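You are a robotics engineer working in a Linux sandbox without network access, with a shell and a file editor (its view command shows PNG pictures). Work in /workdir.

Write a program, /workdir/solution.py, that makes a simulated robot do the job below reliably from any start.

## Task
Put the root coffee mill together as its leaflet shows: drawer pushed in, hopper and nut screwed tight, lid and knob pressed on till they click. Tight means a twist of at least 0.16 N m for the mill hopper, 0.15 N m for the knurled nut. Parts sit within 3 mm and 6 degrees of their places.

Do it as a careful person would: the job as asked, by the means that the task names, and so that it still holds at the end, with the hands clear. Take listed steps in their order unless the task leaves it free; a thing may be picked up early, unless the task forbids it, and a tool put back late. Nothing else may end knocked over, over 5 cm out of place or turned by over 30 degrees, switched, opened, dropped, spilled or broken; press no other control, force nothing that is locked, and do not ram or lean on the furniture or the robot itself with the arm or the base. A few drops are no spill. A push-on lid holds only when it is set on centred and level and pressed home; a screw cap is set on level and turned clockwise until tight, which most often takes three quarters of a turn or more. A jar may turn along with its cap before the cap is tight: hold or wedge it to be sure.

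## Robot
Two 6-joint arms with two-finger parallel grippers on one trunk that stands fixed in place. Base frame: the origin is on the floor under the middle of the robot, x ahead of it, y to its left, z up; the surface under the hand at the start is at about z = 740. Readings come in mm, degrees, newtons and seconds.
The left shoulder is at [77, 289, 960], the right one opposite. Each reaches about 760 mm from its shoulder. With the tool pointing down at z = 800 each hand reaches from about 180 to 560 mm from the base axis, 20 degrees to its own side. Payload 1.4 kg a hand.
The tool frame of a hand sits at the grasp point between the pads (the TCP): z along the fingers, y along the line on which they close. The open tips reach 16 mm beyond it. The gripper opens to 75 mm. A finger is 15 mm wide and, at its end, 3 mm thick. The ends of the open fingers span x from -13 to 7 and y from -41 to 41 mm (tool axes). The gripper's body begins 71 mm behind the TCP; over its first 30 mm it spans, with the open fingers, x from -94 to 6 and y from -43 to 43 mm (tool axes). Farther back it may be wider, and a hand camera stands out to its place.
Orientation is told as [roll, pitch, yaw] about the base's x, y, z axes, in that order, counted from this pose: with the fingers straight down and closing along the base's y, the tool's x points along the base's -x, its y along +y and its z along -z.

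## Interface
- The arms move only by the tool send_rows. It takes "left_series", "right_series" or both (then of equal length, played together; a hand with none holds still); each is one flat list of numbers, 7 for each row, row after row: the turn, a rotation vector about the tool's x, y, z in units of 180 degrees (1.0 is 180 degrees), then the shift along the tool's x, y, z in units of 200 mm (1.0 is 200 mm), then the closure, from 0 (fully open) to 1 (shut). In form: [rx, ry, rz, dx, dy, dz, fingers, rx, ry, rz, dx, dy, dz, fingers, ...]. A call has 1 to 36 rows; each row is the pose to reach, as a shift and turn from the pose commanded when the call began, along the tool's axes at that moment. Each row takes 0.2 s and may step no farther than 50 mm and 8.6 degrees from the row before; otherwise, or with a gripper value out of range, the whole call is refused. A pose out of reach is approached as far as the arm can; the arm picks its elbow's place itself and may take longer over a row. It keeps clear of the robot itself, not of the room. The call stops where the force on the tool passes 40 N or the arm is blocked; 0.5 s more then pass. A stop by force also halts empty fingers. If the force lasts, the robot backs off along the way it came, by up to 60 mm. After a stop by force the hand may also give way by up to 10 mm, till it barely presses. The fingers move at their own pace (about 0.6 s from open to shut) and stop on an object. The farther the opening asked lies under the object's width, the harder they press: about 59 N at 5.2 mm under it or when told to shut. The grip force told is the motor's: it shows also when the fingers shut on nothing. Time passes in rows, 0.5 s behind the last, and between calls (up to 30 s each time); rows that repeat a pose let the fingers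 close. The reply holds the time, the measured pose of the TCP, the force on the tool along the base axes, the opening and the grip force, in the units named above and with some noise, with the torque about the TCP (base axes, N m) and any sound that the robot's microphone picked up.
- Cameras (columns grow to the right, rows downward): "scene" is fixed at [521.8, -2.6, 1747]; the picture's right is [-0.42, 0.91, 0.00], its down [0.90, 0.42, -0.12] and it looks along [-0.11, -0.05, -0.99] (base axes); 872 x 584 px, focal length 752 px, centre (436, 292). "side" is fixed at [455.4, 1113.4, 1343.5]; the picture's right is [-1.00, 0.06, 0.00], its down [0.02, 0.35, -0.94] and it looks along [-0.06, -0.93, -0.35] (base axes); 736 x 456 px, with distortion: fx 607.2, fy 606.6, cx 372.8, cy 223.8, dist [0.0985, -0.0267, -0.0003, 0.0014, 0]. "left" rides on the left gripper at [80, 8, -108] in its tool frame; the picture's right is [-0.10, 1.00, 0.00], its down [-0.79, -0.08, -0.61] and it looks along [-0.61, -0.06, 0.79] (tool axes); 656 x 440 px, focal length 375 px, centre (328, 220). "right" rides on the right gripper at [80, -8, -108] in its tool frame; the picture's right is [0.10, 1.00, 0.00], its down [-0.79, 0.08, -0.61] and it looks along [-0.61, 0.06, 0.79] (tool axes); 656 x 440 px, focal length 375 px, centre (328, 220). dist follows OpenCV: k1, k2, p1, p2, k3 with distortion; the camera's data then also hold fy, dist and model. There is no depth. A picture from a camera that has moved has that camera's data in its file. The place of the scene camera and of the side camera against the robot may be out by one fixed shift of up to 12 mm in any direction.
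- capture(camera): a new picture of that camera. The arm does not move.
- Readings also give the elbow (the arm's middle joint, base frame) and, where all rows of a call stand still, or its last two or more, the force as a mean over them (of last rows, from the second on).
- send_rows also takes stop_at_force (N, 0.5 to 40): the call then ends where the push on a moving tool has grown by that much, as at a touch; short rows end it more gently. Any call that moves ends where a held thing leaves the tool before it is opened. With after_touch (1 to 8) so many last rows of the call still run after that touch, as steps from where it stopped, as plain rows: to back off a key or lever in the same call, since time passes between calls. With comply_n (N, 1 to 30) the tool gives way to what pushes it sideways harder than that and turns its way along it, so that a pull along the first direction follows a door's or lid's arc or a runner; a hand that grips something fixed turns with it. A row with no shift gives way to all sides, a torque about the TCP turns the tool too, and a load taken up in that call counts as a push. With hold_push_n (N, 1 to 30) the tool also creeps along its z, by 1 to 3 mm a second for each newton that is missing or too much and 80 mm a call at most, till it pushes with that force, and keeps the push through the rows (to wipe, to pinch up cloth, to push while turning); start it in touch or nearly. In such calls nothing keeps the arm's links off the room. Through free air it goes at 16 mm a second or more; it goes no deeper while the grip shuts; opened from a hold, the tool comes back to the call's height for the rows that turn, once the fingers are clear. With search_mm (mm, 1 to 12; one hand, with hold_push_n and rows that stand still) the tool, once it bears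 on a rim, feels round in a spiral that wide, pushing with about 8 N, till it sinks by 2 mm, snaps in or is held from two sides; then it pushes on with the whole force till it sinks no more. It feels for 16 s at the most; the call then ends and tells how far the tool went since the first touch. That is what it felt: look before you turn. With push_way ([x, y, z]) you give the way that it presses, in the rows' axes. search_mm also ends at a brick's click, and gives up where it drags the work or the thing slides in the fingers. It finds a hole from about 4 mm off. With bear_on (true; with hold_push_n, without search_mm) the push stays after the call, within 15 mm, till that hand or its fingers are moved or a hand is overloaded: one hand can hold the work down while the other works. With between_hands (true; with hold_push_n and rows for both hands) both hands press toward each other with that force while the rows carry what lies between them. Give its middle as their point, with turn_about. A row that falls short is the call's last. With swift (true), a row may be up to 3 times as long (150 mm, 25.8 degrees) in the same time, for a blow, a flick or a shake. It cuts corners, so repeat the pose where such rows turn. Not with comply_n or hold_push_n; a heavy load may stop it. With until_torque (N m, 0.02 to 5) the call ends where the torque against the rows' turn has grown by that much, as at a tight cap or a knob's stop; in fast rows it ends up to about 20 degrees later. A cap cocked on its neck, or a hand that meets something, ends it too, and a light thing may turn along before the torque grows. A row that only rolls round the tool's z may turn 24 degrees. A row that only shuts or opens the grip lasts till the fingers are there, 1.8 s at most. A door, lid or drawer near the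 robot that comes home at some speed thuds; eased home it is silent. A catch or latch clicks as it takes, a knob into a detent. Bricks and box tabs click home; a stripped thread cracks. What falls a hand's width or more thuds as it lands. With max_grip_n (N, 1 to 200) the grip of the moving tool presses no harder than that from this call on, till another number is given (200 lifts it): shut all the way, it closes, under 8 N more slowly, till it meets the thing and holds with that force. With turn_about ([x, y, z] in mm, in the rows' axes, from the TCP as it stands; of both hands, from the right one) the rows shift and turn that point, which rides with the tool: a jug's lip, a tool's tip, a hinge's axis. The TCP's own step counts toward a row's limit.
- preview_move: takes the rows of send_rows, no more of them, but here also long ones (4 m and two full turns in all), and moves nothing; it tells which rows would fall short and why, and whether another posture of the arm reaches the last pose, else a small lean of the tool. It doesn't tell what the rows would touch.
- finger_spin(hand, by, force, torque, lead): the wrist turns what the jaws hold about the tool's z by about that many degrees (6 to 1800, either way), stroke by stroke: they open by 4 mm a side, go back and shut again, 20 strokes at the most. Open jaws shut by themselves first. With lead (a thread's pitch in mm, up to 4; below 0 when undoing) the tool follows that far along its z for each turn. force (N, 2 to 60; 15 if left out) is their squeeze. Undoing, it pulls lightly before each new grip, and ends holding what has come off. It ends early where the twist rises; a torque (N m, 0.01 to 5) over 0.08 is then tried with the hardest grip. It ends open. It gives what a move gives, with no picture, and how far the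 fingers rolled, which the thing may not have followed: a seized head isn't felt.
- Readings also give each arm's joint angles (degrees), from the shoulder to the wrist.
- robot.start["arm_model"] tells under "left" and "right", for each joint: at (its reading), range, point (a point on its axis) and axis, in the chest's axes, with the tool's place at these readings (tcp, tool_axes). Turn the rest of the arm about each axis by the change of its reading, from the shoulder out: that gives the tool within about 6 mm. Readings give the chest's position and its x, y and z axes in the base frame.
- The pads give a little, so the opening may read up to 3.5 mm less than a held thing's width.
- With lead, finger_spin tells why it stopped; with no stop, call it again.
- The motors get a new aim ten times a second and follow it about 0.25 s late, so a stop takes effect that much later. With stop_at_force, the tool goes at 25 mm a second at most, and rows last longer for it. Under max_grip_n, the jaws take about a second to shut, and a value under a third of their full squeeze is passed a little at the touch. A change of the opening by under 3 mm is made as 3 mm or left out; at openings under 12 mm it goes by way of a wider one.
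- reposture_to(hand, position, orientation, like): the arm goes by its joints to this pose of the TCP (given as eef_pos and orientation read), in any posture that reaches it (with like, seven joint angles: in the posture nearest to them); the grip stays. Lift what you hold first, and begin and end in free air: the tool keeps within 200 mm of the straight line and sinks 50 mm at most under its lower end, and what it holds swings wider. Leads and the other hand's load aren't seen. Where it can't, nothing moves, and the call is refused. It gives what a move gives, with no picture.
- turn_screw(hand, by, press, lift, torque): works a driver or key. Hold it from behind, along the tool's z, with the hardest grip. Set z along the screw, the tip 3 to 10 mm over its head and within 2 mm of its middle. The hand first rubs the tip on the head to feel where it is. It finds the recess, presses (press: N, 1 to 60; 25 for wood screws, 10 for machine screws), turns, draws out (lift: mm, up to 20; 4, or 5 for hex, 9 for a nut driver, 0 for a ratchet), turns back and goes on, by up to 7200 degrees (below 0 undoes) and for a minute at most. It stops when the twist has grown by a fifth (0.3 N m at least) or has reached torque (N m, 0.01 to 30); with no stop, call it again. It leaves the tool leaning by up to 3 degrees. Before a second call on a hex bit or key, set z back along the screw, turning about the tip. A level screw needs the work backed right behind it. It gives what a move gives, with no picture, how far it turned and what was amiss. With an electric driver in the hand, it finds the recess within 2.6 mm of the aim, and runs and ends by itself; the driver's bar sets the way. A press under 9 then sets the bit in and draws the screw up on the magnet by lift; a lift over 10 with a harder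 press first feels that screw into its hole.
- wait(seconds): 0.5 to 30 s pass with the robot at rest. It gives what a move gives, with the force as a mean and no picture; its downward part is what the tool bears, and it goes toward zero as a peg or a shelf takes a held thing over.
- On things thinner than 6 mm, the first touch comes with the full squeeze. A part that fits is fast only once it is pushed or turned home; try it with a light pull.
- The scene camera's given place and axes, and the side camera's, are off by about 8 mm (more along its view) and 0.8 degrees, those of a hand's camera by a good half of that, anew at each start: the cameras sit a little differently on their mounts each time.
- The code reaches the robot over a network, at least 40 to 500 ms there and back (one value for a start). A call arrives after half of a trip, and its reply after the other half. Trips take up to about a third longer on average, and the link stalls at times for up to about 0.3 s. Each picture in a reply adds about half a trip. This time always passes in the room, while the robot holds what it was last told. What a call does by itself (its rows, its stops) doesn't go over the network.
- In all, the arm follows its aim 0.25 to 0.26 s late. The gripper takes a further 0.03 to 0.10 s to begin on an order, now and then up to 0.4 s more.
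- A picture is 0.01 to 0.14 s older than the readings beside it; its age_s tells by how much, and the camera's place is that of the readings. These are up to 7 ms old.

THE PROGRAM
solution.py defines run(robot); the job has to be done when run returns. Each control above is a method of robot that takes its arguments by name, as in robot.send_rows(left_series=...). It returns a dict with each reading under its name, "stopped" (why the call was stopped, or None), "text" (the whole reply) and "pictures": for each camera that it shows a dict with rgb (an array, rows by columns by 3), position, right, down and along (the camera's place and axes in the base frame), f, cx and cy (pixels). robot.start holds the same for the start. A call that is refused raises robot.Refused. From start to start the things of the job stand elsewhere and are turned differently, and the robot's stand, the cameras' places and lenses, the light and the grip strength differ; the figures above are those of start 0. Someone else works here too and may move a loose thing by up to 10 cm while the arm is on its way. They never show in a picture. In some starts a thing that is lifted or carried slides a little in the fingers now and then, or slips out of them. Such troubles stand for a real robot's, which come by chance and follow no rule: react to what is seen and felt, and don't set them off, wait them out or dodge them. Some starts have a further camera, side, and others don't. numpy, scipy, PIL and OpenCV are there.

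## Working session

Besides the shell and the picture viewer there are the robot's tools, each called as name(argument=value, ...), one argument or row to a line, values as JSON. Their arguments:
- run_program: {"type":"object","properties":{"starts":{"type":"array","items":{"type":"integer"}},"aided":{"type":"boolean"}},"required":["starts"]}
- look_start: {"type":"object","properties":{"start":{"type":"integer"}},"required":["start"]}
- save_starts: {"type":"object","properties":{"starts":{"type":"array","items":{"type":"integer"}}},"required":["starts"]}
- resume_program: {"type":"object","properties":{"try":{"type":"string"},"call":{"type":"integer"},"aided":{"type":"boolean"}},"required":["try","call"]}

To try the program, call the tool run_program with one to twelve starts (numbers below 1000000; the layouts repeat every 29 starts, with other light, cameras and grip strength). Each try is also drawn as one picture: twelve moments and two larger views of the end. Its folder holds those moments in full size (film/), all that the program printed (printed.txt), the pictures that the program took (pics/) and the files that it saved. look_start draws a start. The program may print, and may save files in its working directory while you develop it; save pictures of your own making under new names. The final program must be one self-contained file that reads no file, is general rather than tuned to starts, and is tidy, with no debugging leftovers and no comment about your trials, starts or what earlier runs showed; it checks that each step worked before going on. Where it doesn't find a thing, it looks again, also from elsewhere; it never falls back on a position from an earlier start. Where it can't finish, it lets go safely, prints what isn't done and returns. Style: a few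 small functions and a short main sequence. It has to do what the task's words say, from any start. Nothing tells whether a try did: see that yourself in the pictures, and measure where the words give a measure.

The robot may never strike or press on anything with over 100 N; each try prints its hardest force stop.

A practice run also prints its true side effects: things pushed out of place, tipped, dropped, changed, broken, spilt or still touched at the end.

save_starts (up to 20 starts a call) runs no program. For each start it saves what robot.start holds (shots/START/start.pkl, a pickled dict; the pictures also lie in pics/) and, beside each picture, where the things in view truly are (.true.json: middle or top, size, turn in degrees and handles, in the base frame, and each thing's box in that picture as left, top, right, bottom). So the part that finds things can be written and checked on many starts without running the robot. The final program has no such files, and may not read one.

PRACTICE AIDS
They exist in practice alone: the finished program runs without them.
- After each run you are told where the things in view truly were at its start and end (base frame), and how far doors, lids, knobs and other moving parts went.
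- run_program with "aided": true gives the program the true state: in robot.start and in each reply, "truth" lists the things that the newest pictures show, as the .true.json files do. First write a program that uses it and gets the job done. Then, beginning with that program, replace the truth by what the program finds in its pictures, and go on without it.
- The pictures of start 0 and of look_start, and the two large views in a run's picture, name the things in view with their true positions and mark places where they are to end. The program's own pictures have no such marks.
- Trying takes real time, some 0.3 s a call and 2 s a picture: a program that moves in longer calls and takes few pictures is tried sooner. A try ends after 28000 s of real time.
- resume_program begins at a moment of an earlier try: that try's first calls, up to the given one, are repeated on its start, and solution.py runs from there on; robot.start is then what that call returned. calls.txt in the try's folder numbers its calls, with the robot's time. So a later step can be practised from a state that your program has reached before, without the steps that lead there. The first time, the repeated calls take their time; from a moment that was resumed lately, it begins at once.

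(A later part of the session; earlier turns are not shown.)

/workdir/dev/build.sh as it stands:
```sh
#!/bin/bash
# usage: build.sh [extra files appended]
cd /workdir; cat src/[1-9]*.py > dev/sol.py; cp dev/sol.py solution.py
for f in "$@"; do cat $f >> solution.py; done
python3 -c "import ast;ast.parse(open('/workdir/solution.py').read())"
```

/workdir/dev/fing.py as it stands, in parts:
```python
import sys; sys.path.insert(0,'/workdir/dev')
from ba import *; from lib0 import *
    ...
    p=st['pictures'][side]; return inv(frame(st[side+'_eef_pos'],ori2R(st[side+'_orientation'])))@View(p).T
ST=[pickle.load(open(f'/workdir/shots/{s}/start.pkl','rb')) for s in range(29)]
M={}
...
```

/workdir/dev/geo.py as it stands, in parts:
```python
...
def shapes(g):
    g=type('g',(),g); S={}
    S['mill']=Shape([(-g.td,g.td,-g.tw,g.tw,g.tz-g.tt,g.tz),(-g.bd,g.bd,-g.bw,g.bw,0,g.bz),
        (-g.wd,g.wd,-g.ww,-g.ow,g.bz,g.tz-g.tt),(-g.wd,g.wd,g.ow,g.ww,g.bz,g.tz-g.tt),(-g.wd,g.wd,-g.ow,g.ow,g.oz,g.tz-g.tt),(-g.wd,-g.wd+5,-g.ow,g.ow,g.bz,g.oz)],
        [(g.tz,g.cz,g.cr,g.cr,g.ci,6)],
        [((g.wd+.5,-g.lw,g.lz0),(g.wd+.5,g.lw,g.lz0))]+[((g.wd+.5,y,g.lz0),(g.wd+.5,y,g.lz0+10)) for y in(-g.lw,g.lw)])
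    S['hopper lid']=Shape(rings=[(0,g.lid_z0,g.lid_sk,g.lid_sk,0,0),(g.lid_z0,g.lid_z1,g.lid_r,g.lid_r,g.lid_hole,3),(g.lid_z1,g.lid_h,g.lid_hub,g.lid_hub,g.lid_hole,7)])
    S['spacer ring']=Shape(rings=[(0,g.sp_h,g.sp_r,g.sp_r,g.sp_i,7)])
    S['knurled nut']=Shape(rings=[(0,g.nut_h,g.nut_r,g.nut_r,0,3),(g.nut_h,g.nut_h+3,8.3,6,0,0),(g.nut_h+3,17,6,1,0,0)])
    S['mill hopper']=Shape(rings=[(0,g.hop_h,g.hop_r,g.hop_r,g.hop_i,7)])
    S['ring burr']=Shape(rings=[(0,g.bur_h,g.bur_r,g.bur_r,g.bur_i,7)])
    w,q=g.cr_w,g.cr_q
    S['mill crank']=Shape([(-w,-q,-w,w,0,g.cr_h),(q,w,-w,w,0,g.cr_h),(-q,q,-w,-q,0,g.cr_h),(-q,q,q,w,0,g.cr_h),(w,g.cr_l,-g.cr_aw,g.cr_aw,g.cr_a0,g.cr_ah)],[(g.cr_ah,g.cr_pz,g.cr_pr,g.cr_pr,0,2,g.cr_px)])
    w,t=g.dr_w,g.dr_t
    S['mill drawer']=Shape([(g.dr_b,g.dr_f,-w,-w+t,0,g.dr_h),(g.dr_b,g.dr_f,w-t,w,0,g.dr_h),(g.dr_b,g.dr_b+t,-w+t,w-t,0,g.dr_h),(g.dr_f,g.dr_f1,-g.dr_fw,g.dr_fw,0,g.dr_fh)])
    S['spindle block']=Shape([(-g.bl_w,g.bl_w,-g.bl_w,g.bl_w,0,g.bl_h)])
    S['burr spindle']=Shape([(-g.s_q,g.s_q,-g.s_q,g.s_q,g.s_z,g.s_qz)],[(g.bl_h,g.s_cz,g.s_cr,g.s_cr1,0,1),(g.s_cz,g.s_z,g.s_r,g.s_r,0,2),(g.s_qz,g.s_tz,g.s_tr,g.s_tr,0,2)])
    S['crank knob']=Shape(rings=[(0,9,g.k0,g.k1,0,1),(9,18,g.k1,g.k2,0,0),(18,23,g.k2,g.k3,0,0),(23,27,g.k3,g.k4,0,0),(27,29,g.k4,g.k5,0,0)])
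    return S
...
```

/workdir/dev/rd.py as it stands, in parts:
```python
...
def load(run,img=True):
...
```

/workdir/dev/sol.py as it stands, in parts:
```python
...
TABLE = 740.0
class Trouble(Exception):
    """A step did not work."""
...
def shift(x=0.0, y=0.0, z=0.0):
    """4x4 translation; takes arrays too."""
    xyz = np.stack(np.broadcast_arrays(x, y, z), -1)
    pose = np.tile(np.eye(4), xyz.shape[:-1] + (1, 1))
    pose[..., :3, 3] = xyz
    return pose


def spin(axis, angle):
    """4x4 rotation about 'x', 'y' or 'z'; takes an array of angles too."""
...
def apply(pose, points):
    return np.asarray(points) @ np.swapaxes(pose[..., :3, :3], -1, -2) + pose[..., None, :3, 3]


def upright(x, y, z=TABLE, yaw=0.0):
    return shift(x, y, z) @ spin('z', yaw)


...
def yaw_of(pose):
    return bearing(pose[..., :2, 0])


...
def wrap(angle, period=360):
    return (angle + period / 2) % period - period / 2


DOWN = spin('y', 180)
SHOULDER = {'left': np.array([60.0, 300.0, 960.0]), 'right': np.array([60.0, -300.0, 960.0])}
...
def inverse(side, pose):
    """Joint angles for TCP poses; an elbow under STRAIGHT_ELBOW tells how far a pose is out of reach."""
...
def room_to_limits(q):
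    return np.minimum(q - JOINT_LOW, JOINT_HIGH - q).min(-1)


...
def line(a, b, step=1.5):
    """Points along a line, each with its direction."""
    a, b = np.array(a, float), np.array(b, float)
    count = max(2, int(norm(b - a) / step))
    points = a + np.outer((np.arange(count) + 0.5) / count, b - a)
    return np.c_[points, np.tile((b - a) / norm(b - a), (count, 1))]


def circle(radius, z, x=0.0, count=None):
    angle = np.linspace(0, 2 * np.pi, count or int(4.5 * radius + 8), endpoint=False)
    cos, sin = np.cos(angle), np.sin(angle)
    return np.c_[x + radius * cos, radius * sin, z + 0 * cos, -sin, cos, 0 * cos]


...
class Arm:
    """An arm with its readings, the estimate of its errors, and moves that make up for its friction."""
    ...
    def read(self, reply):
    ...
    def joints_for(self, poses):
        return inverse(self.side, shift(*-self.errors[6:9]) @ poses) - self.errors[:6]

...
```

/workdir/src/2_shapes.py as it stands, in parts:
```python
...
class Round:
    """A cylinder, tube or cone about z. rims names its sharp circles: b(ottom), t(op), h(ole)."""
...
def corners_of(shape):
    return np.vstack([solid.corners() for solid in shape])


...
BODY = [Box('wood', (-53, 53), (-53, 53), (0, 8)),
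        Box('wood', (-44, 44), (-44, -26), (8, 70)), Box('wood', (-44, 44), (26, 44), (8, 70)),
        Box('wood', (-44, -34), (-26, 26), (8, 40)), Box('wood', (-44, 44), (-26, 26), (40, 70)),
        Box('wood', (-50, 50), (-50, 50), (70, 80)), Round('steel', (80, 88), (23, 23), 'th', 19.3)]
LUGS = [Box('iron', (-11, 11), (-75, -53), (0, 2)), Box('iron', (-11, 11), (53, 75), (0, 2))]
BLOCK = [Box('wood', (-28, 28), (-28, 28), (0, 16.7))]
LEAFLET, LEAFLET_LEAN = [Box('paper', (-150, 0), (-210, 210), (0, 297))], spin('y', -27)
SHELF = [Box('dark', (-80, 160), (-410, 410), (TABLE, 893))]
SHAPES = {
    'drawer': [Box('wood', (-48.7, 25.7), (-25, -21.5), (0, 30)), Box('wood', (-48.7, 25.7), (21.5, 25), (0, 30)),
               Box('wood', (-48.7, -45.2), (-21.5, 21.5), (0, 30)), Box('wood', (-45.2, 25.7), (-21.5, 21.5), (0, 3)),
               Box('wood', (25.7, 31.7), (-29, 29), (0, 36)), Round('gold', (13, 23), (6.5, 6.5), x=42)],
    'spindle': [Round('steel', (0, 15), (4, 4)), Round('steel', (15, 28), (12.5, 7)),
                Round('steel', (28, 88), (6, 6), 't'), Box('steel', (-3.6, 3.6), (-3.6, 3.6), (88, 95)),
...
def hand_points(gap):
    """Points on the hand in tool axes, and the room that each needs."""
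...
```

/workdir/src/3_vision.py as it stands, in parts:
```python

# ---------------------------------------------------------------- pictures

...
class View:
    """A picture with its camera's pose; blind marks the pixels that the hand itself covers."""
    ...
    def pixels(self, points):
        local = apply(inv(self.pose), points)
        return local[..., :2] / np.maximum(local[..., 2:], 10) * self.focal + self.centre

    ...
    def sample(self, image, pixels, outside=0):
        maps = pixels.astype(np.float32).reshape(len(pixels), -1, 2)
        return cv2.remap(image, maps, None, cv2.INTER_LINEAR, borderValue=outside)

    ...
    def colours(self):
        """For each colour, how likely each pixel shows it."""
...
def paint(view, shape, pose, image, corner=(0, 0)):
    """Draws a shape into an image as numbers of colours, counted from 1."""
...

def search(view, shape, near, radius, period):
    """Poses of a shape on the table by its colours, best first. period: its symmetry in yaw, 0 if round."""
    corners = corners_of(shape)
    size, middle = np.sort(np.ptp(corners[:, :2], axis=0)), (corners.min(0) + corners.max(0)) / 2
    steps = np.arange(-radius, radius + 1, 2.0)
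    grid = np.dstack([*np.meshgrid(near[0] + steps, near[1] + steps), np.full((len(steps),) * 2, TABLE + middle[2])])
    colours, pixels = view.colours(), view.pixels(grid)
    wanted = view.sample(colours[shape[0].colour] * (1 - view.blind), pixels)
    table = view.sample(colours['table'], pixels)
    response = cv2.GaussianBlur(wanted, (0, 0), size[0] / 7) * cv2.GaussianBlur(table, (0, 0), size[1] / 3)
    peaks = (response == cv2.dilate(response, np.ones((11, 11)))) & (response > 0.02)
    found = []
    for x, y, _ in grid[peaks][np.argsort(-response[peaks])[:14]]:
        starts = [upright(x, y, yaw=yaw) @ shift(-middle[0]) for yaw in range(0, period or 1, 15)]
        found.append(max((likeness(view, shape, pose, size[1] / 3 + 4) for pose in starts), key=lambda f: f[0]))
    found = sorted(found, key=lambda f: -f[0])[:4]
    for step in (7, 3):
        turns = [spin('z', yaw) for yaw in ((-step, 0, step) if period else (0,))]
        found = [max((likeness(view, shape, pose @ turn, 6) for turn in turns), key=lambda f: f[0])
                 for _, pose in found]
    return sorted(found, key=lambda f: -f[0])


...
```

View /tmp/a.png

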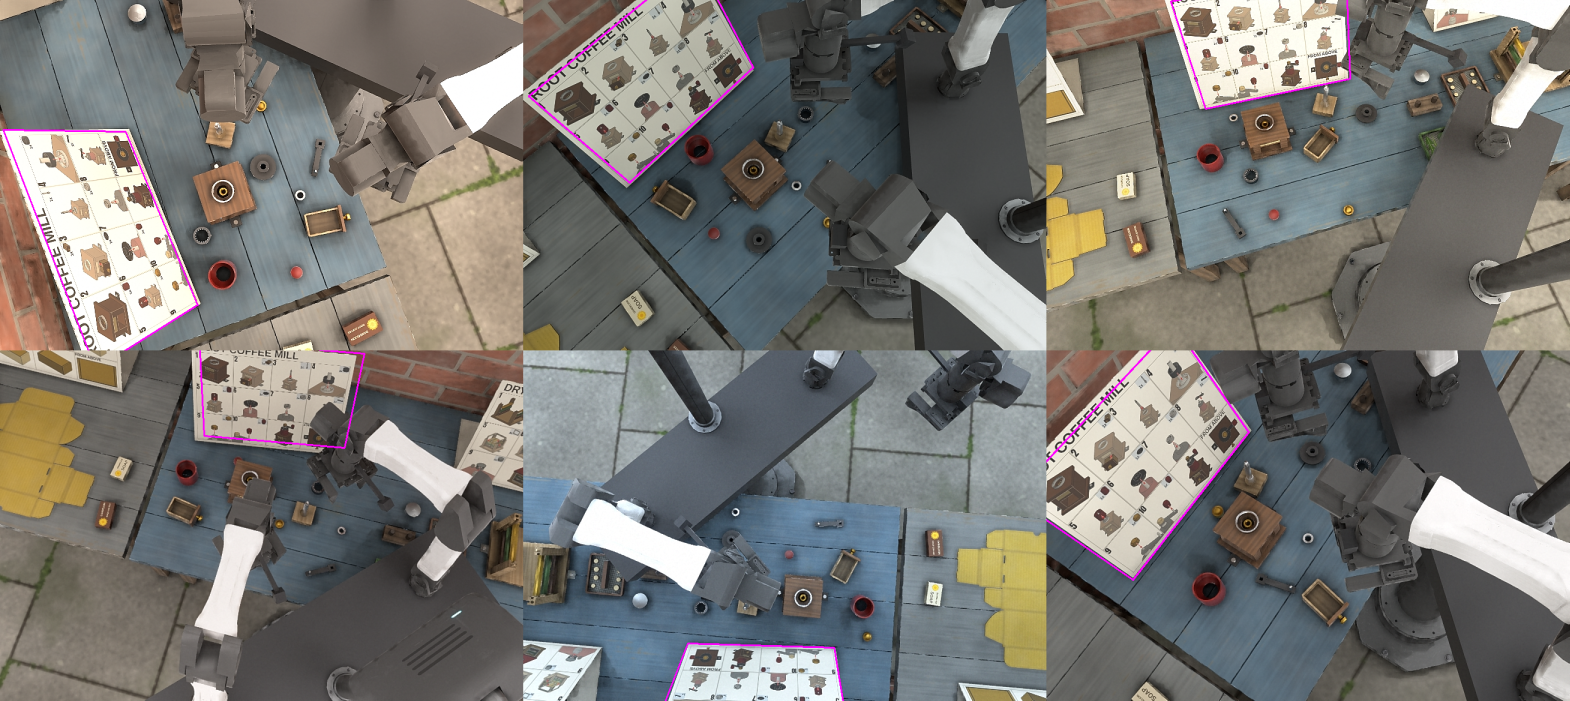

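```bash
cd /workdir && sed -i "s/(-210, 210), (0, 297))\], spin('y', -27)/(-210, 210), (0, 320))], spin('y', -34)/" src/2_shapes.py && cat > src/5_bench.py <<'E'


# ---------------------------------------------------------------- what is where

PERIOD = {'drawer': 360, 'spindle': 90, 'crank': 360}
MILL_FROM_ABOVE = BODY[:1] + LUGS + BODY[1:]
SPINDLE_IN_BLOCK = BLOCK + [Round('steel', (30, 105), (5, 4))]
SURE = 0.45


def find_leaflet(view, mill):
    """The big bright sheet that leans back behind the mill."""
    light = cv2.GaussianBlur(np.log(view.rgb.mean(2) + 6), (0, 0), 1)
    bright = (light > np.median(light[view.colours()['table'] > 0.8]) + 0.35).astype(np.float32)
    bright = cv2.GaussianBlur(bright, (0, 0), 3) - 0.4
    sheet = np.array([(0, y, z) for y in range(-200, 201, 25) for z in range(10, 320, 30)])
    border = np.array([(0, y, -14) for y in range(-200, 201, 10)]
                      + [(0, y, z) for y in (-224, 224) for z in range(10, 320, 15)])
    best = mill @ shift(-200)
    for step, count in ((20, 12), (5, 3)):
        offsets = step * np.arange(-count, count + 1)
        x, y, yaw = (grid.ravel() for grid in np.meshgrid(offsets, offsets, step * np.arange(-4, 5) / 4))
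        poses = best @ shift(x, y) @ spin('z', yaw)
        inside, outside = (view.sample(bright, view.pixels(apply(poses @ LEAFLET_LEAN, points))).mean(1)
                           for points in (sheet, border))
        best = poses[np.argmax(inside - 0.5 * outside)]
    return best @ LEAFLET_LEAN


class Bench:
    """Poses of the mill, of its parts and of what stands around them."""

    def __init__(self, view):
        score, mill = search(view, MILL_FROM_ABOVE, (480, 0), 560, 180)[0]
        if score < 0.3:
            raise Trouble('the mill was not found')
        self.mill = mill if mill[:2, 0] @ mill[:2, 3] < 0 else mill @ spin('z', 180)
        self.leaflet = find_leaflet(view, self.mill)
        self.loose, self.fitted, self.block, self.overview = {}, {}, None, view

    def things(self, without=()):
        """(shape, pose) of everything that is known, by name."""
        things = {name: (SHAPES[name], pose) for name, pose in {**self.loose, **self.fitted}.items()}
        things.update(mill=(BODY + LUGS, self.mill), leaflet=(LEAFLET, self.leaflet), shelf=(SHELF, np.eye(4)))
        if self.block is not None:
            things['block'] = BLOCK, self.block
        return {name: thing for name, thing in things.items() if name not in without}

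    def distance(self, points, without=()):
        """How far points are from the things, up to 30 mm."""
        flat = points.reshape(-1, 3)
        result = np.full(len(flat), 30.0)
        for shape, pose in self.things(without).values():
            corners = apply(pose, corners_of(shape))
            near = np.flatnonzero(flat[:, 2] < corners[:, 2].max() + 30)
            near = near[((flat[near] > corners.min(0) - 30) & (flat[near] < corners.max(0) + 30)).all(1)]
            local = apply(inv(pose), flat[near])
            result[near] = np.min([result[near]] + [solid.distance(local) for solid in shape], 0)
        return result.reshape(points.shape[:-1])

    def room(self, poses, gap, without=()):
        """Spare room around the hand at these TCP poses."""
        points, needed = hand_points(gap)
        points = apply(poses, points)
        over_table = np.where(needed > 1, points[..., 2] - TABLE, 30)
        return (np.minimum(self.distance(points, without), over_table) - needed).min(-1)

    def survey(self, view, names):
        """Looks for these loose parts; the likeliest finds claim their pixels first."""
        claimed = np.zeros_like(view.blind)
        for name, (shape, pose) in self.things([*names, 'shelf', 'leaflet']).items():
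            if name != 'block' or 'spindle' not in names:
                paint(view, shape, pose, claimed)
        shapes = {name: SPINDLE_IN_BLOCK if name == 'spindle' else SHAPES[name] for name in names}
        finds = [(score, name, pose) for name, shape in shapes.items()
                 for score, pose in search(view, shape, self.mill[:2, 3], 440, PERIOD.get(name, 0), claimed)]
        found = {}
        for score, name, pose in sorted(finds, key=lambda find: -find[0]):
            drawn = np.zeros_like(claimed)
            paint(view, shapes[name], pose, drawn)
            if score > SURE and name not in found and (claimed[drawn > 0] > 0).mean() < 0.4:
                found[name] = score
                claimed |= drawn
                self.put(name, pose)
        return found

    def put(self, name, pose):
        self.loose[name] = pose
        if name == 'spindle':
            self.block, self.loose[name] = pose, pose @ shift(z=2)
E
python3 - <<'E'
p='/workdir/src/3_vision.py'; s=open(p).read()
s=s.replace("def search(view, shape, near, radius, period):","def search(view, shape, near, radius, period, claimed=0):")
s=s.replace("colours[shape[0].colour] * (1 - view.blind), pixels)","colours[shape[0].colour] * ((view.blind | claimed) == 0), pixels)")
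open(p,'w').write(s)
E
cat > dev/tdet.py <<'E'
import sys,json,time; sys.path.insert(0,'/workdir/dev')
from sol import *; import rd,pickle
NM={'drawer':'mill drawer','spindle':'burr spindle','burr':'ring burr','hopper':'mill hopper','lid':'hopper lid','spacer':'spacer ring','crank':'mill crank','nut':'knurled nut','knob':'crank knob'}
def tpose(t,n):
    T=upright(*t['centre'][:2],yaw=t['yaw'])
    return T@shift(-32) if n=='crank' else T@spin('z',-90) if n=='drawer' else T
def truth(s):
    T={}
    for c in ('scene','side','left','right'):
        for t in json.load(open(f'/workdir/shots/{s}/pics/000_{c}.true.json'))['things']: T.setdefault(t['name'],t)
    return {n:tpose(T[m],n) for n,m in NM.items()}
if __name__=='__main__':
  for s in map(int,sys.argv[1:]):
    st=pickle.load(open(f'/workdir/shots/{s}/start.pkl','rb')); v=View(st['pictures']['scene']); t0=time.time(); T=truth(s)
    try: b=Bench(v)
    except Trouble as e: print(s,e); continue
    f=b.survey(v,list(SHAPES)); off=np.median([(T[n]-b.loose[n])[:2,3] for n in f],0)
    out=f'{s:2d} off {off.round()} '
    for n in NM:
        if n not in f: out+=f'|{n[:3]} --'; continue
        e=norm((T[n]-b.loose[n])[:2,3]-off); out+=f'|{n[:3]} {f[n]:.2f} {e:.0f}'+('!!' if e>12 else '')+(f' {wrap(yaw_of(b.loose[n])-yaw_of(T[n]),PERIOD[n]):.0f}' if n in PERIOD else '')
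    print(out,f'{time.time()-t0:.0f}s',flush=True)
    b.mill=shift(*off)@b.mill; b.leaflet=shift(*off)@b.leaflet; b.overview.pose=shift(*off)@b.overview.pose
    for n in T: b.put(n,T[n])
    im=st['pictures']['scene']['rgb'].copy(); cv2.polylines(im,[v.pixels(apply(b.leaflet,[(0,-210,0),(0,210,0),(0,210,320),(0,-210,320)])).astype(np.int32)],True,(255,0,255),2); cv2.imwrite(f'/tmp/l{s}.png',im[...,::-1])
    pickle.dump((b.mill,b.leaflet,T,v.pose),open(f'/workdir/shots/{s}/bench.pkl','wb'))
E
dev/build.sh; export OMP_NUM_THREADS=1; (python3 dev/tdet.py $(seq 0 14) > /tmp/o1 2>&1 &  python3 dev/tdet.py $(seq 15 28) > /tmp/o2 2>&1; wait); cat /tmp/o1 /tmp/o2
```

```text
 0 off [ 6. -5.] |dra 0.66 0 0|spi 0.55 1 -2|bur 0.64 0|hop 0.50 2|lid 0.76 1|spa 0.65 1|cra 0.60 2 -2|nut 0.47 4|kno 0.79 2 6s
 1 off [ 4. -3.] |dra 0.64 5 1|spi 0.62 3 0|bur 0.69 4|hop 0.63 2|lid 0.80 3|spa 0.70 2|cra 0.64 0 0|nut 0.67 2|kno 0.69 2 5s
 2 off [-9. -8.] |dra 0.63 5 2|spi 0.60 5 1|bur 0.65 1|hop 0.50 3|lid 0.75 4|spa 0.59 5|cra --|nut 0.66 3|kno 0.79 4 6s
 3 off [-5. -1.] |dra 0.70 2 -1|spi 0.53 4 0|bur 0.66 1|hop 0.66 4|lid 0.65 3|spa 0.66 3|cra 0.57 1 -2|nut 0.71 1|kno 0.78 1 5s
4 the mill was not found
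 5 off [-24.  11.] |dra 0.71 4 0|spi 0.62 1 -1|bur 0.63 3|hop 0.53 5|lid 0.78 3|spa 0.50 4|cra 0.62 2 0|nut 0.62 4|kno 0.76 2 5s
 6 off [  1. -12.] |dra 0.58 4 -0|spi 0.53 3 0|bur --|hop 0.60 4|lid 0.75 3|spa 0.73 1|cra --|nut --|kno 0.80 3 5s
 7 off [ -6. -10.] |dra 0.63 2 -1|spi 0.55 3 1|bur 0.73 3|hop 0.69 6|lid 0.63 4|spa 0.46 4|cra 0.65 5 -1|nut 0.67 4|kno 0.80 3 5s
 8 off [-22.  12.] |dra 0.73 3 2|spi 0.57 2 -1|bur 0.71 5|hop 0.63 2|lid 0.75 1|spa --|cra 0.57 1 1|nut 0.73 0|kno 0.77 3 5s
 9 off [-7. -8.] |dra 0.72 0 -3|spi 0.65 5 0|bur --|hop 0.67 2|lid --|spa 0.62 1|cra --|nut 0.66 2|kno 0.79 2 5s
10 off [16.  3.] |dra --|spi 0.64 0 -2|bur --|hop --|lid 0.70 3|spa 0.65 2|cra 0.58 2 1|nut 0.72 3|kno 0.59 1 6s
11 off [-5. -4.] |dra 0.61 4 2|spi 0.58 2 0|bur --|hop --|lid 0.73 1|spa 0.59 1|cra 0.65 1 -1|nut 0.69 2|kno -- 5s
12 off [-9. -3.] |dra 0.69 0 -1|spi 0.61 2 -1|bur 0.60 3|hop 0.51 2|lid 0.73 1|spa 0.72 2|cra 0.64 3 -2|nut 0.72 3|kno 0.60 3 6s
13 off [  4. -33.] |dra 0.69 5 -1|spi 0.65 1 2|bur 0.58 197!!|hop 0.69 5|lid --|spa 0.57 0|cra 0.61 2 -2|nut 0.59 2|kno -- 5s
14 off [0. 3.] |dra 0.59 1 -1|spi 0.65 1 1|bur 0.64 0|hop 0.56 1|lid 0.75 1|spa 0.72 0|cra 0.66 2 1|nut 0.65 2|kno 0.77 1 5s
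15 off [-6. 15.] |dra --|spi 0.62 2 2|bur 0.68 1|hop 0.59 1|lid 0.78 4|spa 0.56 3|cra 0.58 2 1|nut 0.66 3|kno 0.75 1 4s
16 off [-2.  5.] |dra 0.73 1 1|spi 0.59 2 -3|bur 0.67 1|hop 0.53 4|lid 0.61 2|spa 0.49 1|cra 0.60 2 1|nut --|kno 0.78 1 5s
17 off [7. 7.] |dra 0.51 0 2|spi 0.62 2 3|bur 0.69 2|hop --|lid 0.73 4|spa 0.56 1|cra 0.55 3 -1|nut 0.63 1|kno 0.78 2 4s
18 off [5. 6.] |dra 0.70 3 0|spi --|bur 0.63 1|hop 0.65 4|lid 0.46 246!!|spa 0.68 5|cra 0.63 2 1|nut 0.73 2|kno 0.82 2 5s
19 off [-0. -8.] |dra 0.66 3 1|spi 0.61 1 4|bur 0.63 2|hop 0.60 2|lid 0.74 0|spa 0.78 2|cra 0.62 1 -1|nut 0.72 4|kno 0.74 2 5s
20 off [-3. -3.] |dra 0.70 0 1|spi --|bur 0.61 2|hop 0.54 1|lid --|spa 0.59 1|cra 0.61 1 -0|nut 0.64 2|kno 0.73 1 4s
21 off [6. 3.] |dra 0.72 2 -0|spi 0.49 2 -2|bur --|hop 0.57 3|lid 0.66 1|spa 0.70 1|cra 0.65 2 1|nut 0.53 3|kno -- 5s
22 off [-2.  4.] |dra --|spi 0.59 3 -2|bur 0.73 1|hop 0.56 2|lid 0.74 1|spa 0.65 3|cra 0.62 1 1|nut 0.72 5|kno -- 6s
23 off [ -6. -14.] |dra 0.73 1 0|spi --|bur 0.45 4|hop 0.66 3|lid 0.70 4|spa 0.73 2|cra 0.60 3 -0|nut 0.55 4|kno 0.83 2 5s
24 off [1. 7.] |dra 0.71 1 0|spi 0.55 1 0|bur 0.62 1|hop --|lid 0.55 1|spa 0.73 1|cra 0.60 1 -1|nut 0.77 2|kno 0.72 1 6s
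25 off [ 8. -5.] |dra 0.53 2 0|spi 0.55 5 -1|bur 0.58 1|hop 0.50 1|lid 0.73 2|spa 0.69 3|cra 0.56 5 -1|nut 0.70 1|kno 0.78 4 6s
26 off [19. -1.] |dra 0.66 1 2|spi 0.56 2 1|bur --|hop 0.65 1|lid 0.62 0|spa --|cra 0.65 2 1|nut 0.71 2|kno 0.74 1 6s
27 off [ -3. -16.] |dra 0.46 24!! 177|spi --|bur --|hop 0.63 2|lid 0.54 4|spa 0.62 3|cra --|nut 0.71 1|kno 0.81 5 5s
28 off [-4.  8.] |dra 0.65 4 -1|spi 0.61 5 1|bur 0.68 4|hop 0.59 5|lid 0.77 3|spa 0.65 3|cra 0.67 5 -1|nut 0.59 2|kno 0.75 3 4s
```

```bash
cd /workdir && python3 - <<'E'
p='/workdir/src/5_bench.py'; s=open(p).read()
a=s.index('    def distance(self, points'); b=s.index('    def survey(')
s=s[:a]+'''    def distances(self, points, without=()):
        """How far points are from each thing, up to 30 mm."""
        flat, result = points.reshape(-1, 3), {}
        for name, (shape, pose) in self.things(without).items():
            corners = apply(pose, corners_of(shape))
            near = np.flatnonzero(flat[:, 2] < corners[:, 2].max() + 30)
            near = near[((flat[near] > corners.min(0) - 30) & (flat[near] < corners.max(0) + 30)).all(1)]
            local, distance = apply(inv(pose), flat[near]), np.full(len(flat), 30.0)
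            distance[near] = np.min([distance[near]] + [solid.distance(local) for solid in shape], 0)
            result[name] = distance.reshape(points.shape[:-1])
        return result

    def room(self, poses, gap, without=()):
        """Spare room between the hand at these TCP poses and each thing."""
        points, needed = hand_points(gap)
        points = apply(poses, points)
        distances = {**self.distances(points, without), 'table': np.where(needed > 1, points[..., 2] - TABLE, 30)}
        return {name: (distance - needed).min(-1) for name, distance in distances.items()}

    def bare_spots(self):
        """Places on the table around the mill, each with the radius that is bare there."""
        steps = np.arange(-400, 401, 4.0)
        grid = np.dstack([*np.meshgrid(self.mill[0, 3] + steps, self.mill[1, 3] + steps), np.full((201, 201), TABLE)])
        table = self.overview.sample(self.overview.colours()['table'], self.overview.pixels(grid))
        bare = cv2.morphologyEx((table > 0.4).astype(np.uint8), cv2.MORPH_CLOSE, np.ones((3, 3)))
        radius = 4 * cv2.distanceTransform(np.pad(bare, 1), cv2.DIST_L2, 3)[1:-1, 1:-1]
        return grid[::6, ::6].reshape(-1, 3), radius[::6, ::6].ravel()

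'''+s[b:]
open(p,'w').write(s)
E
cat > src/6_plan.py <<'E'


# ---------------------------------------------------------------- choosing grips and ways

PITCHES, HEADINGS = np.arange(0, 61, 7.5), np.arange(0, 360, 15)


@dataclass(frozen=True)
class Hold:
    """Where the finger tips take a part: height over its base, width there, place along its x, usable headings."""
    tip: float
    width: float
    x: float = 0.0
    headings: tuple = tuple(HEADINGS)

    @property
    def opening(self):
        return min(self.width + 18, 75)

    def tool(self, pitch, heading):
        """TCP pose in the part's frame; the hand leans by pitch, its fingers pointing along the heading."""
        return (shift(self.x, 0, self.tip) @ spin('z', heading) @ shift(pitch / 9 - 5) @ spin('y', -pitch)
                @ DOWN @ shift(-6, 0, -16))


# The first hold of a part serves to fit it, the others only to move it.
HOLDS = {'drawer': [Hold(10, 58, 28.7, (0, 180)), Hold(14, 4, -47, (90, 270))],
         'spindle': [Hold(55, 12)], 'burr': [Hold(7, 38)], 'hopper': [Hold(22, 58)], 'lid': [Hold(10.5, 26)],
         'spacer': [Hold(1.5, 22)], 'crank': [Hold(1, 20, 0, (0, 180)), Hold(9.5, 6, 65.5, (90, 270))],
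         'nut': [Hold(2, 25)], 'knob': [Hold(8, 24)]}
# Where each part is let go in the mill's frame, and from how far it comes in.
SEATS = {'drawer': (shift(42, 0, 9), (66, 0, 0)), 'spindle': (shift(z=63), (0, 0, 32)),
         'burr': (shift(z=83), (0, 0, 90)), 'hopper': (shift(z=80), (0, 0, 93)), 'lid': (shift(z=125), (0, 0, 48)),
         'spacer': (shift(z=143), (0, 0, 30)), 'crank': (upright(0, 0, 152, 90), (0, 0, 21)),
         'nut': (shift(z=160), (0, 0, 14)), 'knob': (shift(0, 65.5, 160), (0, 0, 24))}
IN_THE_WAY, DETOUR = 6.0, 2.5


@dataclass
class Carry:
    """One way to take a part and put it down; blockers are the loose parts that are in its way."""
    cost: float
    arm: Arm
    hold: Hold
    pitch: float
    heading: float
    goal: np.ndarray
    blockers: list = field(default_factory=list)

    @property
    def tool(self):
        return self.hold.tool(self.pitch, self.heading)


class Planner:
    """Rates grips by the arms' reach and the room around the hand."""

    def __init__(self, bench, arms):
        self.bench, self.arms = bench, arms

    def rate(self, name, hold, pose, way):
        """Cost of holding a part at a pose and along a way from it, and its blockers, by arm, pitch and heading."""
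        tools = pose @ hold.tool(PITCHES[:, None], np.array(hold.headings))
        poses = shift(*np.outer(way, (0, 0.5, 1)))[:, None, None] @ tools
        q = np.array([arm.joints_for(poses) for arm in self.arms])
        reach = room_to_limits(q).min(1)
        cost = (PITCHES[:, None] / 30 + (q[:, 0, ..., 4] / 70) ** 2 + (q[:, 0, ..., 5] / 110) ** 2
                + 3 * np.maximum(1 - reach / 25, 0) ** 2)
        cost[reach < 3] = np.inf
        usable = np.isfinite(cost).any(0)
        blockers = {}
        for thing, found in self.bench.room(poses[:, usable], hold.opening, [name]).items():
            room = np.full(usable.shape, 30.0)
            room[usable] = found.min(0)
            if thing in self.bench.loose and thing != 'spindle':
                blockers[thing] = room < 0
                cost += np.where(room < 0, IN_THE_WAY, 2 * np.maximum(1 - room / 8, 0) ** 2)
            elif thing in self.bench.fitted or thing == 'mill':
                cost += np.where(room < 0, np.inf, 0.5 * np.maximum(1 - room / 8, 0) ** 2)
            else:
                cost += np.where(room < 0, np.inf, 2 * np.maximum(1 - room / 8, 0) ** 2)
        return cost, blockers

    def rate_on_table(self, name, hold, pose):
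        return self.rate(name, hold, pose, (0, 0, 22 if name == 'spindle' else 6))

    def rate_at_seat(self, name, goal):
        cost, blockers = self.rate(name, HOLDS[name][0], goal, self.bench.mill[:3, :3] @ SEATS[name][1])
        return cost + PITCHES[:, None] / 30, blockers

    def join(self, name, hold, taking, putting, goal):
        """The cheapest carry; a part may arrive turned by any of its symmetries."""
        turn = np.subtract.outer(hold.headings, hold.headings)
        cost = taking[0][..., :, None] + putting[0][..., None, :] + np.where(turn % PERIOD.get(name, 15), np.inf, 0)
        arm, pitch, take, put = np.unravel_index(cost.argmin(), cost.shape)
        blockers = [thing for found, heading in ((taking[1], take), (putting[1], put))
                    for thing in found if found[thing][pitch, heading]]
        return Carry(cost.min(), self.arms[arm], hold, PITCHES[pitch], hold.headings[take],
                     goal @ spin('z', -turn[take, put]), blockers)

    def direct(self, name, pose, goal, seating=None):
        hold = HOLDS[name][0]
        return self.join(name, hold, self.rate_on_table(name, hold, pose), seating or self.rate_at_seat(name, goal), goal)

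    def aside(self, name, goal, keep_free=np.zeros((1, 3))):
        """The best carry to a bare spot, counting the later way from there to the seat."""
        bench, corners = self.bench, corners_of(SHAPES[name])
        middle = (corners[:, 0].min() + corners[:, 0].max()) / 2
        size = norm(corners[:, :2] - (middle, 0), axis=1).max()
        spots, bare = bench.bare_spots()
        room = np.min(list(bench.distances(spots[:, None] + circle(size, 5, count=8)[:, :3], [name]).values()), (0, 2))
        free = norm(spots[:, None] - keep_free[keep_free[:, 2] < TABLE + corners[:, 2].max() + 15], axis=2)
        spots = spots[(bare > size + 12) & (room > 22) & (free.min(1, initial=1e3) > size + 20)]
        reach = np.min([norm(spots[:, :2] - SHOULDER[arm.side][:2], axis=1) for arm in self.arms], 0)
        order = abs(reach - 380) + 0.5 * norm(spots - bench.loose[name][:3, 3], axis=1)
        takings = [(hold, self.rate_on_table(name, hold, bench.loose[name])) for hold in HOLDS[name]]
        seating, best = self.rate_at_seat(name, goal), Carry(np.inf, None, None, 0, 0, None)
        for count, spot in enumerate(spots[np.argsort(order)][:240:2]):
            if count >= 20 and best.cost < 2 * IN_THE_WAY and count % 10 == 0:
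                break
            for yaw in range(0, 360, 30) if name in PERIOD else (0,):
                pose = upright(*spot, yaw=yaw) @ shift(-middle)
                later = self.direct(name, pose, goal, seating).cost
                for hold, taking in takings if later < best.cost else ():
                    carry = self.join(name, hold, taking, self.rate_on_table(name, hold, pose), pose)
                    carry.cost += later + DETOUR
                    best = min(best, carry, key=lambda option: option.cost)
        return best
E
cat > dev/tplan.py <<'E'
import sys,json,time; sys.path.insert(0,'/workdir/dev')
from sol import *; import rd,pickle,types
for s in map(int,sys.argv[1:]):
    st=pickle.load(open(f'/workdir/shots/{s}/start.pkl','rb')); t0=time.time()
    try: mill,leaf,T,vp=pickle.load(open(f'/workdir/shots/{s}/bench.pkl','rb'))
    except: continue
    b=Bench.__new__(Bench); b.mill,b.leaflet,b.loose,b.fitted,b.block,b.overview=mill,leaf,{},{},None,View(st['pictures']['scene'],vp)
    for n in T: b.put(n,T[n])
    r=types.SimpleNamespace(start=st); P=Planner(b,[Arm(r,'left'),Arm(r,'right')]); out=f'{s:2d}'
    for n in SHAPES:
        goal=mill@SEATS[n][0]; c=P.direct(n,b.loose[n],goal); out+=f'|{n[:3]} '
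        f=lambda c:f'{c.arm.side[0]}{c.pitch:.0f}:{c.cost:.1f}'+''.join('#'+x[:3] for x in c.blockers) if np.isfinite(c.cost) else 'X'
        if n=='drawer':
            pts=apply(mill,[(x,y,9) for x in range(60,165,8) for y in (-29,-15,0,15,29)])
            out+=''.join(f'!{k[:3]}{d.min():.0f} ' for k,d in b.distances(pts,['drawer','mill']).items() if d.min()<4)
        out+=f(c)
        if c.cost>P.rate_at_seat(n,goal)[0].min()+4 and n!='spindle':
            a=P.aside(n,goal); out+='>'+f(a)
            if a.cost<c.cost: out+=f'h{HOLDS[n].index(a.hold)}>'+f(P.direct(n,a.goal,goal))
        del b.loose[n]; b.fitted[n]=goal@shift(-24) if n=='drawer' else goal@shift(z=-9) if n=='burr' else goal
    print(out,f'{time.time()-t0:.0f}s',flush=True)
E
dev/build.sh; export OMP_NUM_THREADS=1; (python3 dev/tplan.py $(seq 0 14) > /tmp/o1 2>&1 &  python3 dev/tplan.py $(seq 15 28) > /tmp/o2 2>&1; wait); cat /tmp/o1 /tmp/o2
```

```text
 0|dra !lid-0 l30:5.1|spi r15:1.5|bur X>X|hop r45:4.8|lid r15:2.3|spa r15:1.6|cra X>l0:4.6h0>r15:1.8|nut r15:1.6|kno l38:4.0 8s
 1|dra !cra2 l30:4.1|spi r30:3.0|bur l30:3.1|hop X>X|lid l30:3.1|spa l30:3.0|cra X>r0:8.0h0>l38:5.1|nut l30:3.0|kno l38:3.8 6s
 2|dra !lid-0 X>l15:8.1h1>l30:4.1|spi r30:3.0|bur l30:3.1|hop l30:3.0|lid l30:3.1|spa r30:3.1|cra r45:5.6|nut l30:3.2|kno r30:3.0 1s
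 3|dra !nut-2 l30:4.2|spi r15:1.5|bur r15:2.1|hop l52:5.3|lid r15:2.3|spa r15:1.9|cra r15:2.8|nut r15:2.0|kno r15:1.5 1s
 5|dra !lid-0 l30:4.3|spi r15:1.6|bur r15:2.3|hop r45:5.1|lid r22:2.3|spa r15:2.0|cra X>r0:5.3h1>r22:2.5|nut X>X|kno r15:1.5 9s
 6|dra X>r52:19.5#hoph1>r30:4.5|spi r15:1.6|bur r15:1.7|hop r22:2.7|lid r15:1.8|spa r22:3.0|cra r15:1.9|nut r15:1.6|kno r38:3.8 2s
 7|dra r30:4.7|spi r22:2.3|bur r30:3.2|hop l52:5.3|lid r30:3.1|spa X>X|cra X>l0:5.9h0>r30:3.2|nut r30:3.0|kno r15:2.1 13s
 8|dra !cra1 X>l15:4.8h0>r0:1.2|spi r22:2.3|bur r22:2.3|hop r52:5.5|lid r22:2.3|spa r22:2.3|cra X>l0:5.0h0>r22:2.5|nut l38:4.2|kno l38:3.9 5s
 9|dra !lid0 !nut-2 l30:4.0|spi r22:2.3|bur r30:3.1|hop l38:4.2|lid r22:2.3|spa r22:2.3|cra r30:3.7|nut r30:3.8|kno l38:3.8 1s
10|dra X|spi l0:0.2|bur l0:0.9|hop l8:0.9|lid l8:0.8|spa l0:0.6|cra l0:0.9|nut l0:0.6|kno l8:1.1 1s
11|dra X|spi l8:0.8|bur X>X|hop l8:0.9|lid l8:0.9|spa l0:0.7|cra l0:0.9|nut l22:2.4|kno l8:0.9 4s
12|dra X>r0:6.8h1>r30:3.8|spi r30:3.1|bur l30:3.1|hop l30:3.0|lid l30:3.1|spa r30:4.1|cra X>r0:8.1h0>l38:5.2|nut l30:3.0|kno r30:3.0 2s
13|dra l30:3.9|spi r22:2.3|bur r22:2.3|hop l45:4.5|lid r22:2.3|spa r22:2.7|cra X>X|nut r22:2.3|kno X>X 8s
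14|dra X>X|spi r22:2.3|bur r30:3.1|hop r30:3.0|lid r30:3.5|spa r22:2.9|cra X>l0:6.4h0>r30:3.1|nut X>X|kno r15:2.0 13s
15|dra l30:9.9#hop|spi l22:2.3|bur l15:1.7|hop l15:1.8|lid l15:1.7|spa l15:1.6|cra X|nut l15:1.8|kno l30:3.1 1s
16|dra X>r8:4.4h1>r0:1.0|spi r15:1.5|bur r45:10.7#hop>r45:13.4#hop|hop r15:2.6|lid l45:6.2>l45:9.0|spa r15:1.8|cra X>r0:4.5h1>r15:1.9|nut r15:1.6|kno r22:2.3 14s
17|dra !lid0 !spa0 X|spi l0:0.4|bur l8:0.9|hop l8:1.0|lid l8:1.0|spa l0:1.4|cra l0:0.9|nut l0:1.0|kno l15:1.5 1s
18|dra !bur-7 X>l45:8.2h0>r0:2.6|spi r15:1.6|bur r15:2.3|hop X>X|lid r15:2.5|spa l45:6.6>l0:6.2h0>r15:2.0|cra r15:2.6|nut r30:3.0|kno r15:1.5 9s
19|dra !lid-0 X>l0:6.5h1>l30:3.6|spi l30:3.0|bur l30:3.2|hop l22:2.3|lid l15:1.7|spa l15:1.6|cra X|nut l15:1.8|kno l15:1.8 3s
20|dra l30:9.7#kno|spi r15:1.5|bur r15:1.7|hop l38:4.1|lid r15:2.0|spa X>X|cra r15:1.7|nut X>X|kno r8:1.3 17s
21|dra r0:1.4|spi r15:1.5|bur l45:5.4>l45:8.0|hop r38:3.9|lid r15:1.8|spa r15:1.6|cra r45:5.4>l0:6.1|nut X>r8:6.5h0>r15:1.6|kno r8:1.3 8s
22|dra !cra2 !kno-0 l30:4.4|spi r30:3.5|bur r38:4.0|hop l52:5.8|lid r38:3.8|spa r38:3.9|cra X>X|nut l45:4.5|kno r30:3.0 2s
23|dra r15:3.8|spi r15:1.6|bur r15:2.1|hop l38:4.0|lid r15:1.9|spa r15:1.6|cra X>l0:4.4h0>r15:1.8|nut X>X|kno r15:2.1 8s
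24|dra l45:17.3#hop#hop>l45:10.8h1>r30:4.5|spi r8:0.8|bur r8:1.4|hop r15:1.5|lid r8:1.4|spa r8:1.2|cra X>r45:11.8h0>r8:2.4|nut r38:3.8|kno r8:1.0 3s
25|dra !bur-7 !spa0 X>l15:6.7h1>r0:2.3|spi r8:0.8|bur r8:1.6|hop r15:1.5|lid r8:1.4|spa r8:1.1|cra r8:2.1|nut r30:3.2|kno r30:3.0 2s
26|dra !nut-2 l30:4.1|spi r15:1.5|bur r15:1.7|hop r38:4.0|lid r15:1.8|spa r30:3.2|cra X>l0:4.9h0>r15:1.8|nut r15:2.1|kno l38:4.0 3s
27|dra !cra1 r0:1.1|spi r8:0.9|bur X>X|hop r30:3.1|lid r8:1.4|spa r30:3.3|cra r8:1.5|nut r8:1.3|kno r38:3.8 4s
28|dra !kno0 X>X|spi r15:1.5|bur r15:2.3|hop r45:5.3|lid r30:3.3|spa r15:2.0|cra X>r0:5.3h1>r15:2.4|nut r15:2.5|kno r15:1.9 8s
```

```bash
cd /workdir && cat > /tmp/t6.py <<'E'
import sys,json,time; sys.path.insert(0,'/workdir/dev')
from sol import *; import rd,pickle,types
ims=[]
for s,n in [(0,'burr'),(1,'hopper'),(5,'nut'),(7,'spacer'),(13,'crank'),(13,'knob'),(14,'drawer'),(14,'nut'),(18,'hopper'),(20,'spacer'),(20,'nut'),(22,'crank'),(23,'nut'),(27,'burr'),(28,'drawer'),(11,'burr')]:
    st=pickle.load(open(f'/workdir/shots/{s}/start.pkl','rb'))
    mill,leaf,T,vp=pickle.load(open(f'/workdir/shots/{s}/bench.pkl','rb'))
    b=Bench.__new__(Bench); b.mill,b.leaflet,b.loose,b.fitted,b.block=mill,leaf,{},{},None
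    for k in T: b.put(k,T[k])
    hold=HOLDS[n][0]; out=f'{s} {n} {T[n][:2,3].round()} '
    tools=T[n]@hold.tool(np.arange(0,66,2.5)[:,None],np.array(hold.headings) if n in PERIOD else np.arange(0,360,5))
    for side in ('left','right'):
        reach=room_to_limits(inverse(side,tools)); ok=reach>3
        if not ok.any(): out+=f'| {side[0]} none {reach.max():.0f}'; continue
        R=b.room(tools[ok],hold.opening,[k for k in b.loose if k!='spindle']); m=np.min(list(R.values()),0); i=m.argmax(); idx=np.argwhere(ok)[i]; q=inverse(side,tools[ok][i])
        out+=f'| {side[0]} d{norm(T[n][:2,3]-SHOULDER[side][:2]):.0f} room {m[i]:.0f} {[k for k in R if R[k][i]<m[i]+5]} pitch {idx[0]*2.5} q5 {q[4]:.0f} reach {reach[ok][i]:.0f}'
    print(out)
    im=np.full((400,400,3),255,np.uint8); f=lambda p:np.round(np.c_[200-(p[:,1]-mill[1,3])*.55,170-(p[:,0]-mill[0,3])*.55]).astype(np.int32)
    for k,(sh,P) in b.things().items():
        for so in sh: cv2.polylines(im,[cv2.convexHull(f(apply(P,so.corners())))],True,(255,0,0) if k==n else (0,0,0))
    for side in SHOULDER: cv2.line(im,tuple(f(SHOULDER[side][None])[0]),tuple(f(T[n][None,:3,3])[0]),(0,160,0))
    cv2.putText(im,f'{s} {n}',(5,15),0,.5,(0,0,255)); ims.append(im)
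rd.sheet(ims,4)
E
python3 /tmp/t6.py
```

```text
0 burr [ 597. -118.] | l d681 room -9 ['mill'] pitch 45.0 q5 2 reach 3| r d567 room -1 ['mill'] pitch 22.5 q5 10 reach 24
1 hopper [639. -28.] | l d665 room -7 ['mill'] pitch 57.5 q5 -37 reach 27| r d640 room 4 ['mill', 'block', 'table'] pitch 55.0 q5 47 reach 4
5 nut [ 618. -115.] | l d695 room -10 ['mill', 'table'] pitch 52.5 q5 -11 reach 17| r d588 room -7 ['mill'] pitch 27.5 q5 20 reach 4
7 spacer [ 672. -116.] | l none 2| r d639 room -7 ['mill'] pitch 37.5 q5 17 reach 5
13 crank [ 219. -154.] | l d481 room -5 ['shelf', 'table'] pitch 50.0 q5 -32 reach 55| r d216 room -6 ['shelf'] pitch 0.0 q5 0 reach 31
13 knob [618. -87.] | l d679 room -9 ['mill'] pitch 45.0 q5 6 reach 4| r d597 room -5 ['mill'] pitch 25.0 q5 -1 reach 6
14 drawer [ 657. -184.] | l none -107| r d608 room -4 ['mill'] pitch 22.5 q5 4 reach 15
14 nut [659. -52.] | l d695 room -7 ['mill', 'table'] pitch 50.0 q5 -10 reach 4| r d648 room -7 ['mill'] pitch 40.0 q5 -17 reach 8
18 hopper [754. -90.] | l none -48| r d725 room -8 ['table'] pitch 60.0 q5 -9 reach 9
20 spacer [ 184. -105.] | l d424 room -4 ['shelf'] pitch 47.5 q5 -46 reach 9| r d231 room -21 ['shelf'] pitch 52.5 q5 50 reach 5
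20 nut [703. -45.] | l d730 room -34 ['table'] pitch 62.5 q5 8 reach 10| r d692 room -4 ['mill', 'table'] pitch 50.0 q5 -11 reach 9
22 crank [349. -91.] | l d486 room 24 ['spindle', 'mill', 'leaflet', 'shelf', 'block'] pitch 0.0 q5 0 reach 30| r d357 room 24 ['spindle', 'mill', 'leaflet', 'shelf', 'block'] pitch 0.0 q5 -0 reach 48
23 nut [ 599. -130.] | l d690 room -10 ['mill', 'table'] pitch 52.5 q5 -23 reach 5| r d565 room -2 ['mill', 'leaflet'] pitch 25.0 q5 22 reach 6
27 burr [ 203. -221.] | l d540 room 6 ['shelf', 'table'] pitch 47.5 q5 -47 reach 19| r d163 room -21 ['shelf'] pitch 0.0 q5 0 reach 18
28 drawer [645.   9.] | l d653 room 11 ['table'] pitch 47.5 q5 -5 reach 16| r none -31
11 burr [207. 267.] | l d151 room -17 ['shelf'] pitch 0.0 q5 -0 reach 13| r d586 room 1 ['shelf', 'table'] pitch 50.0 q5 48 reach 18
```

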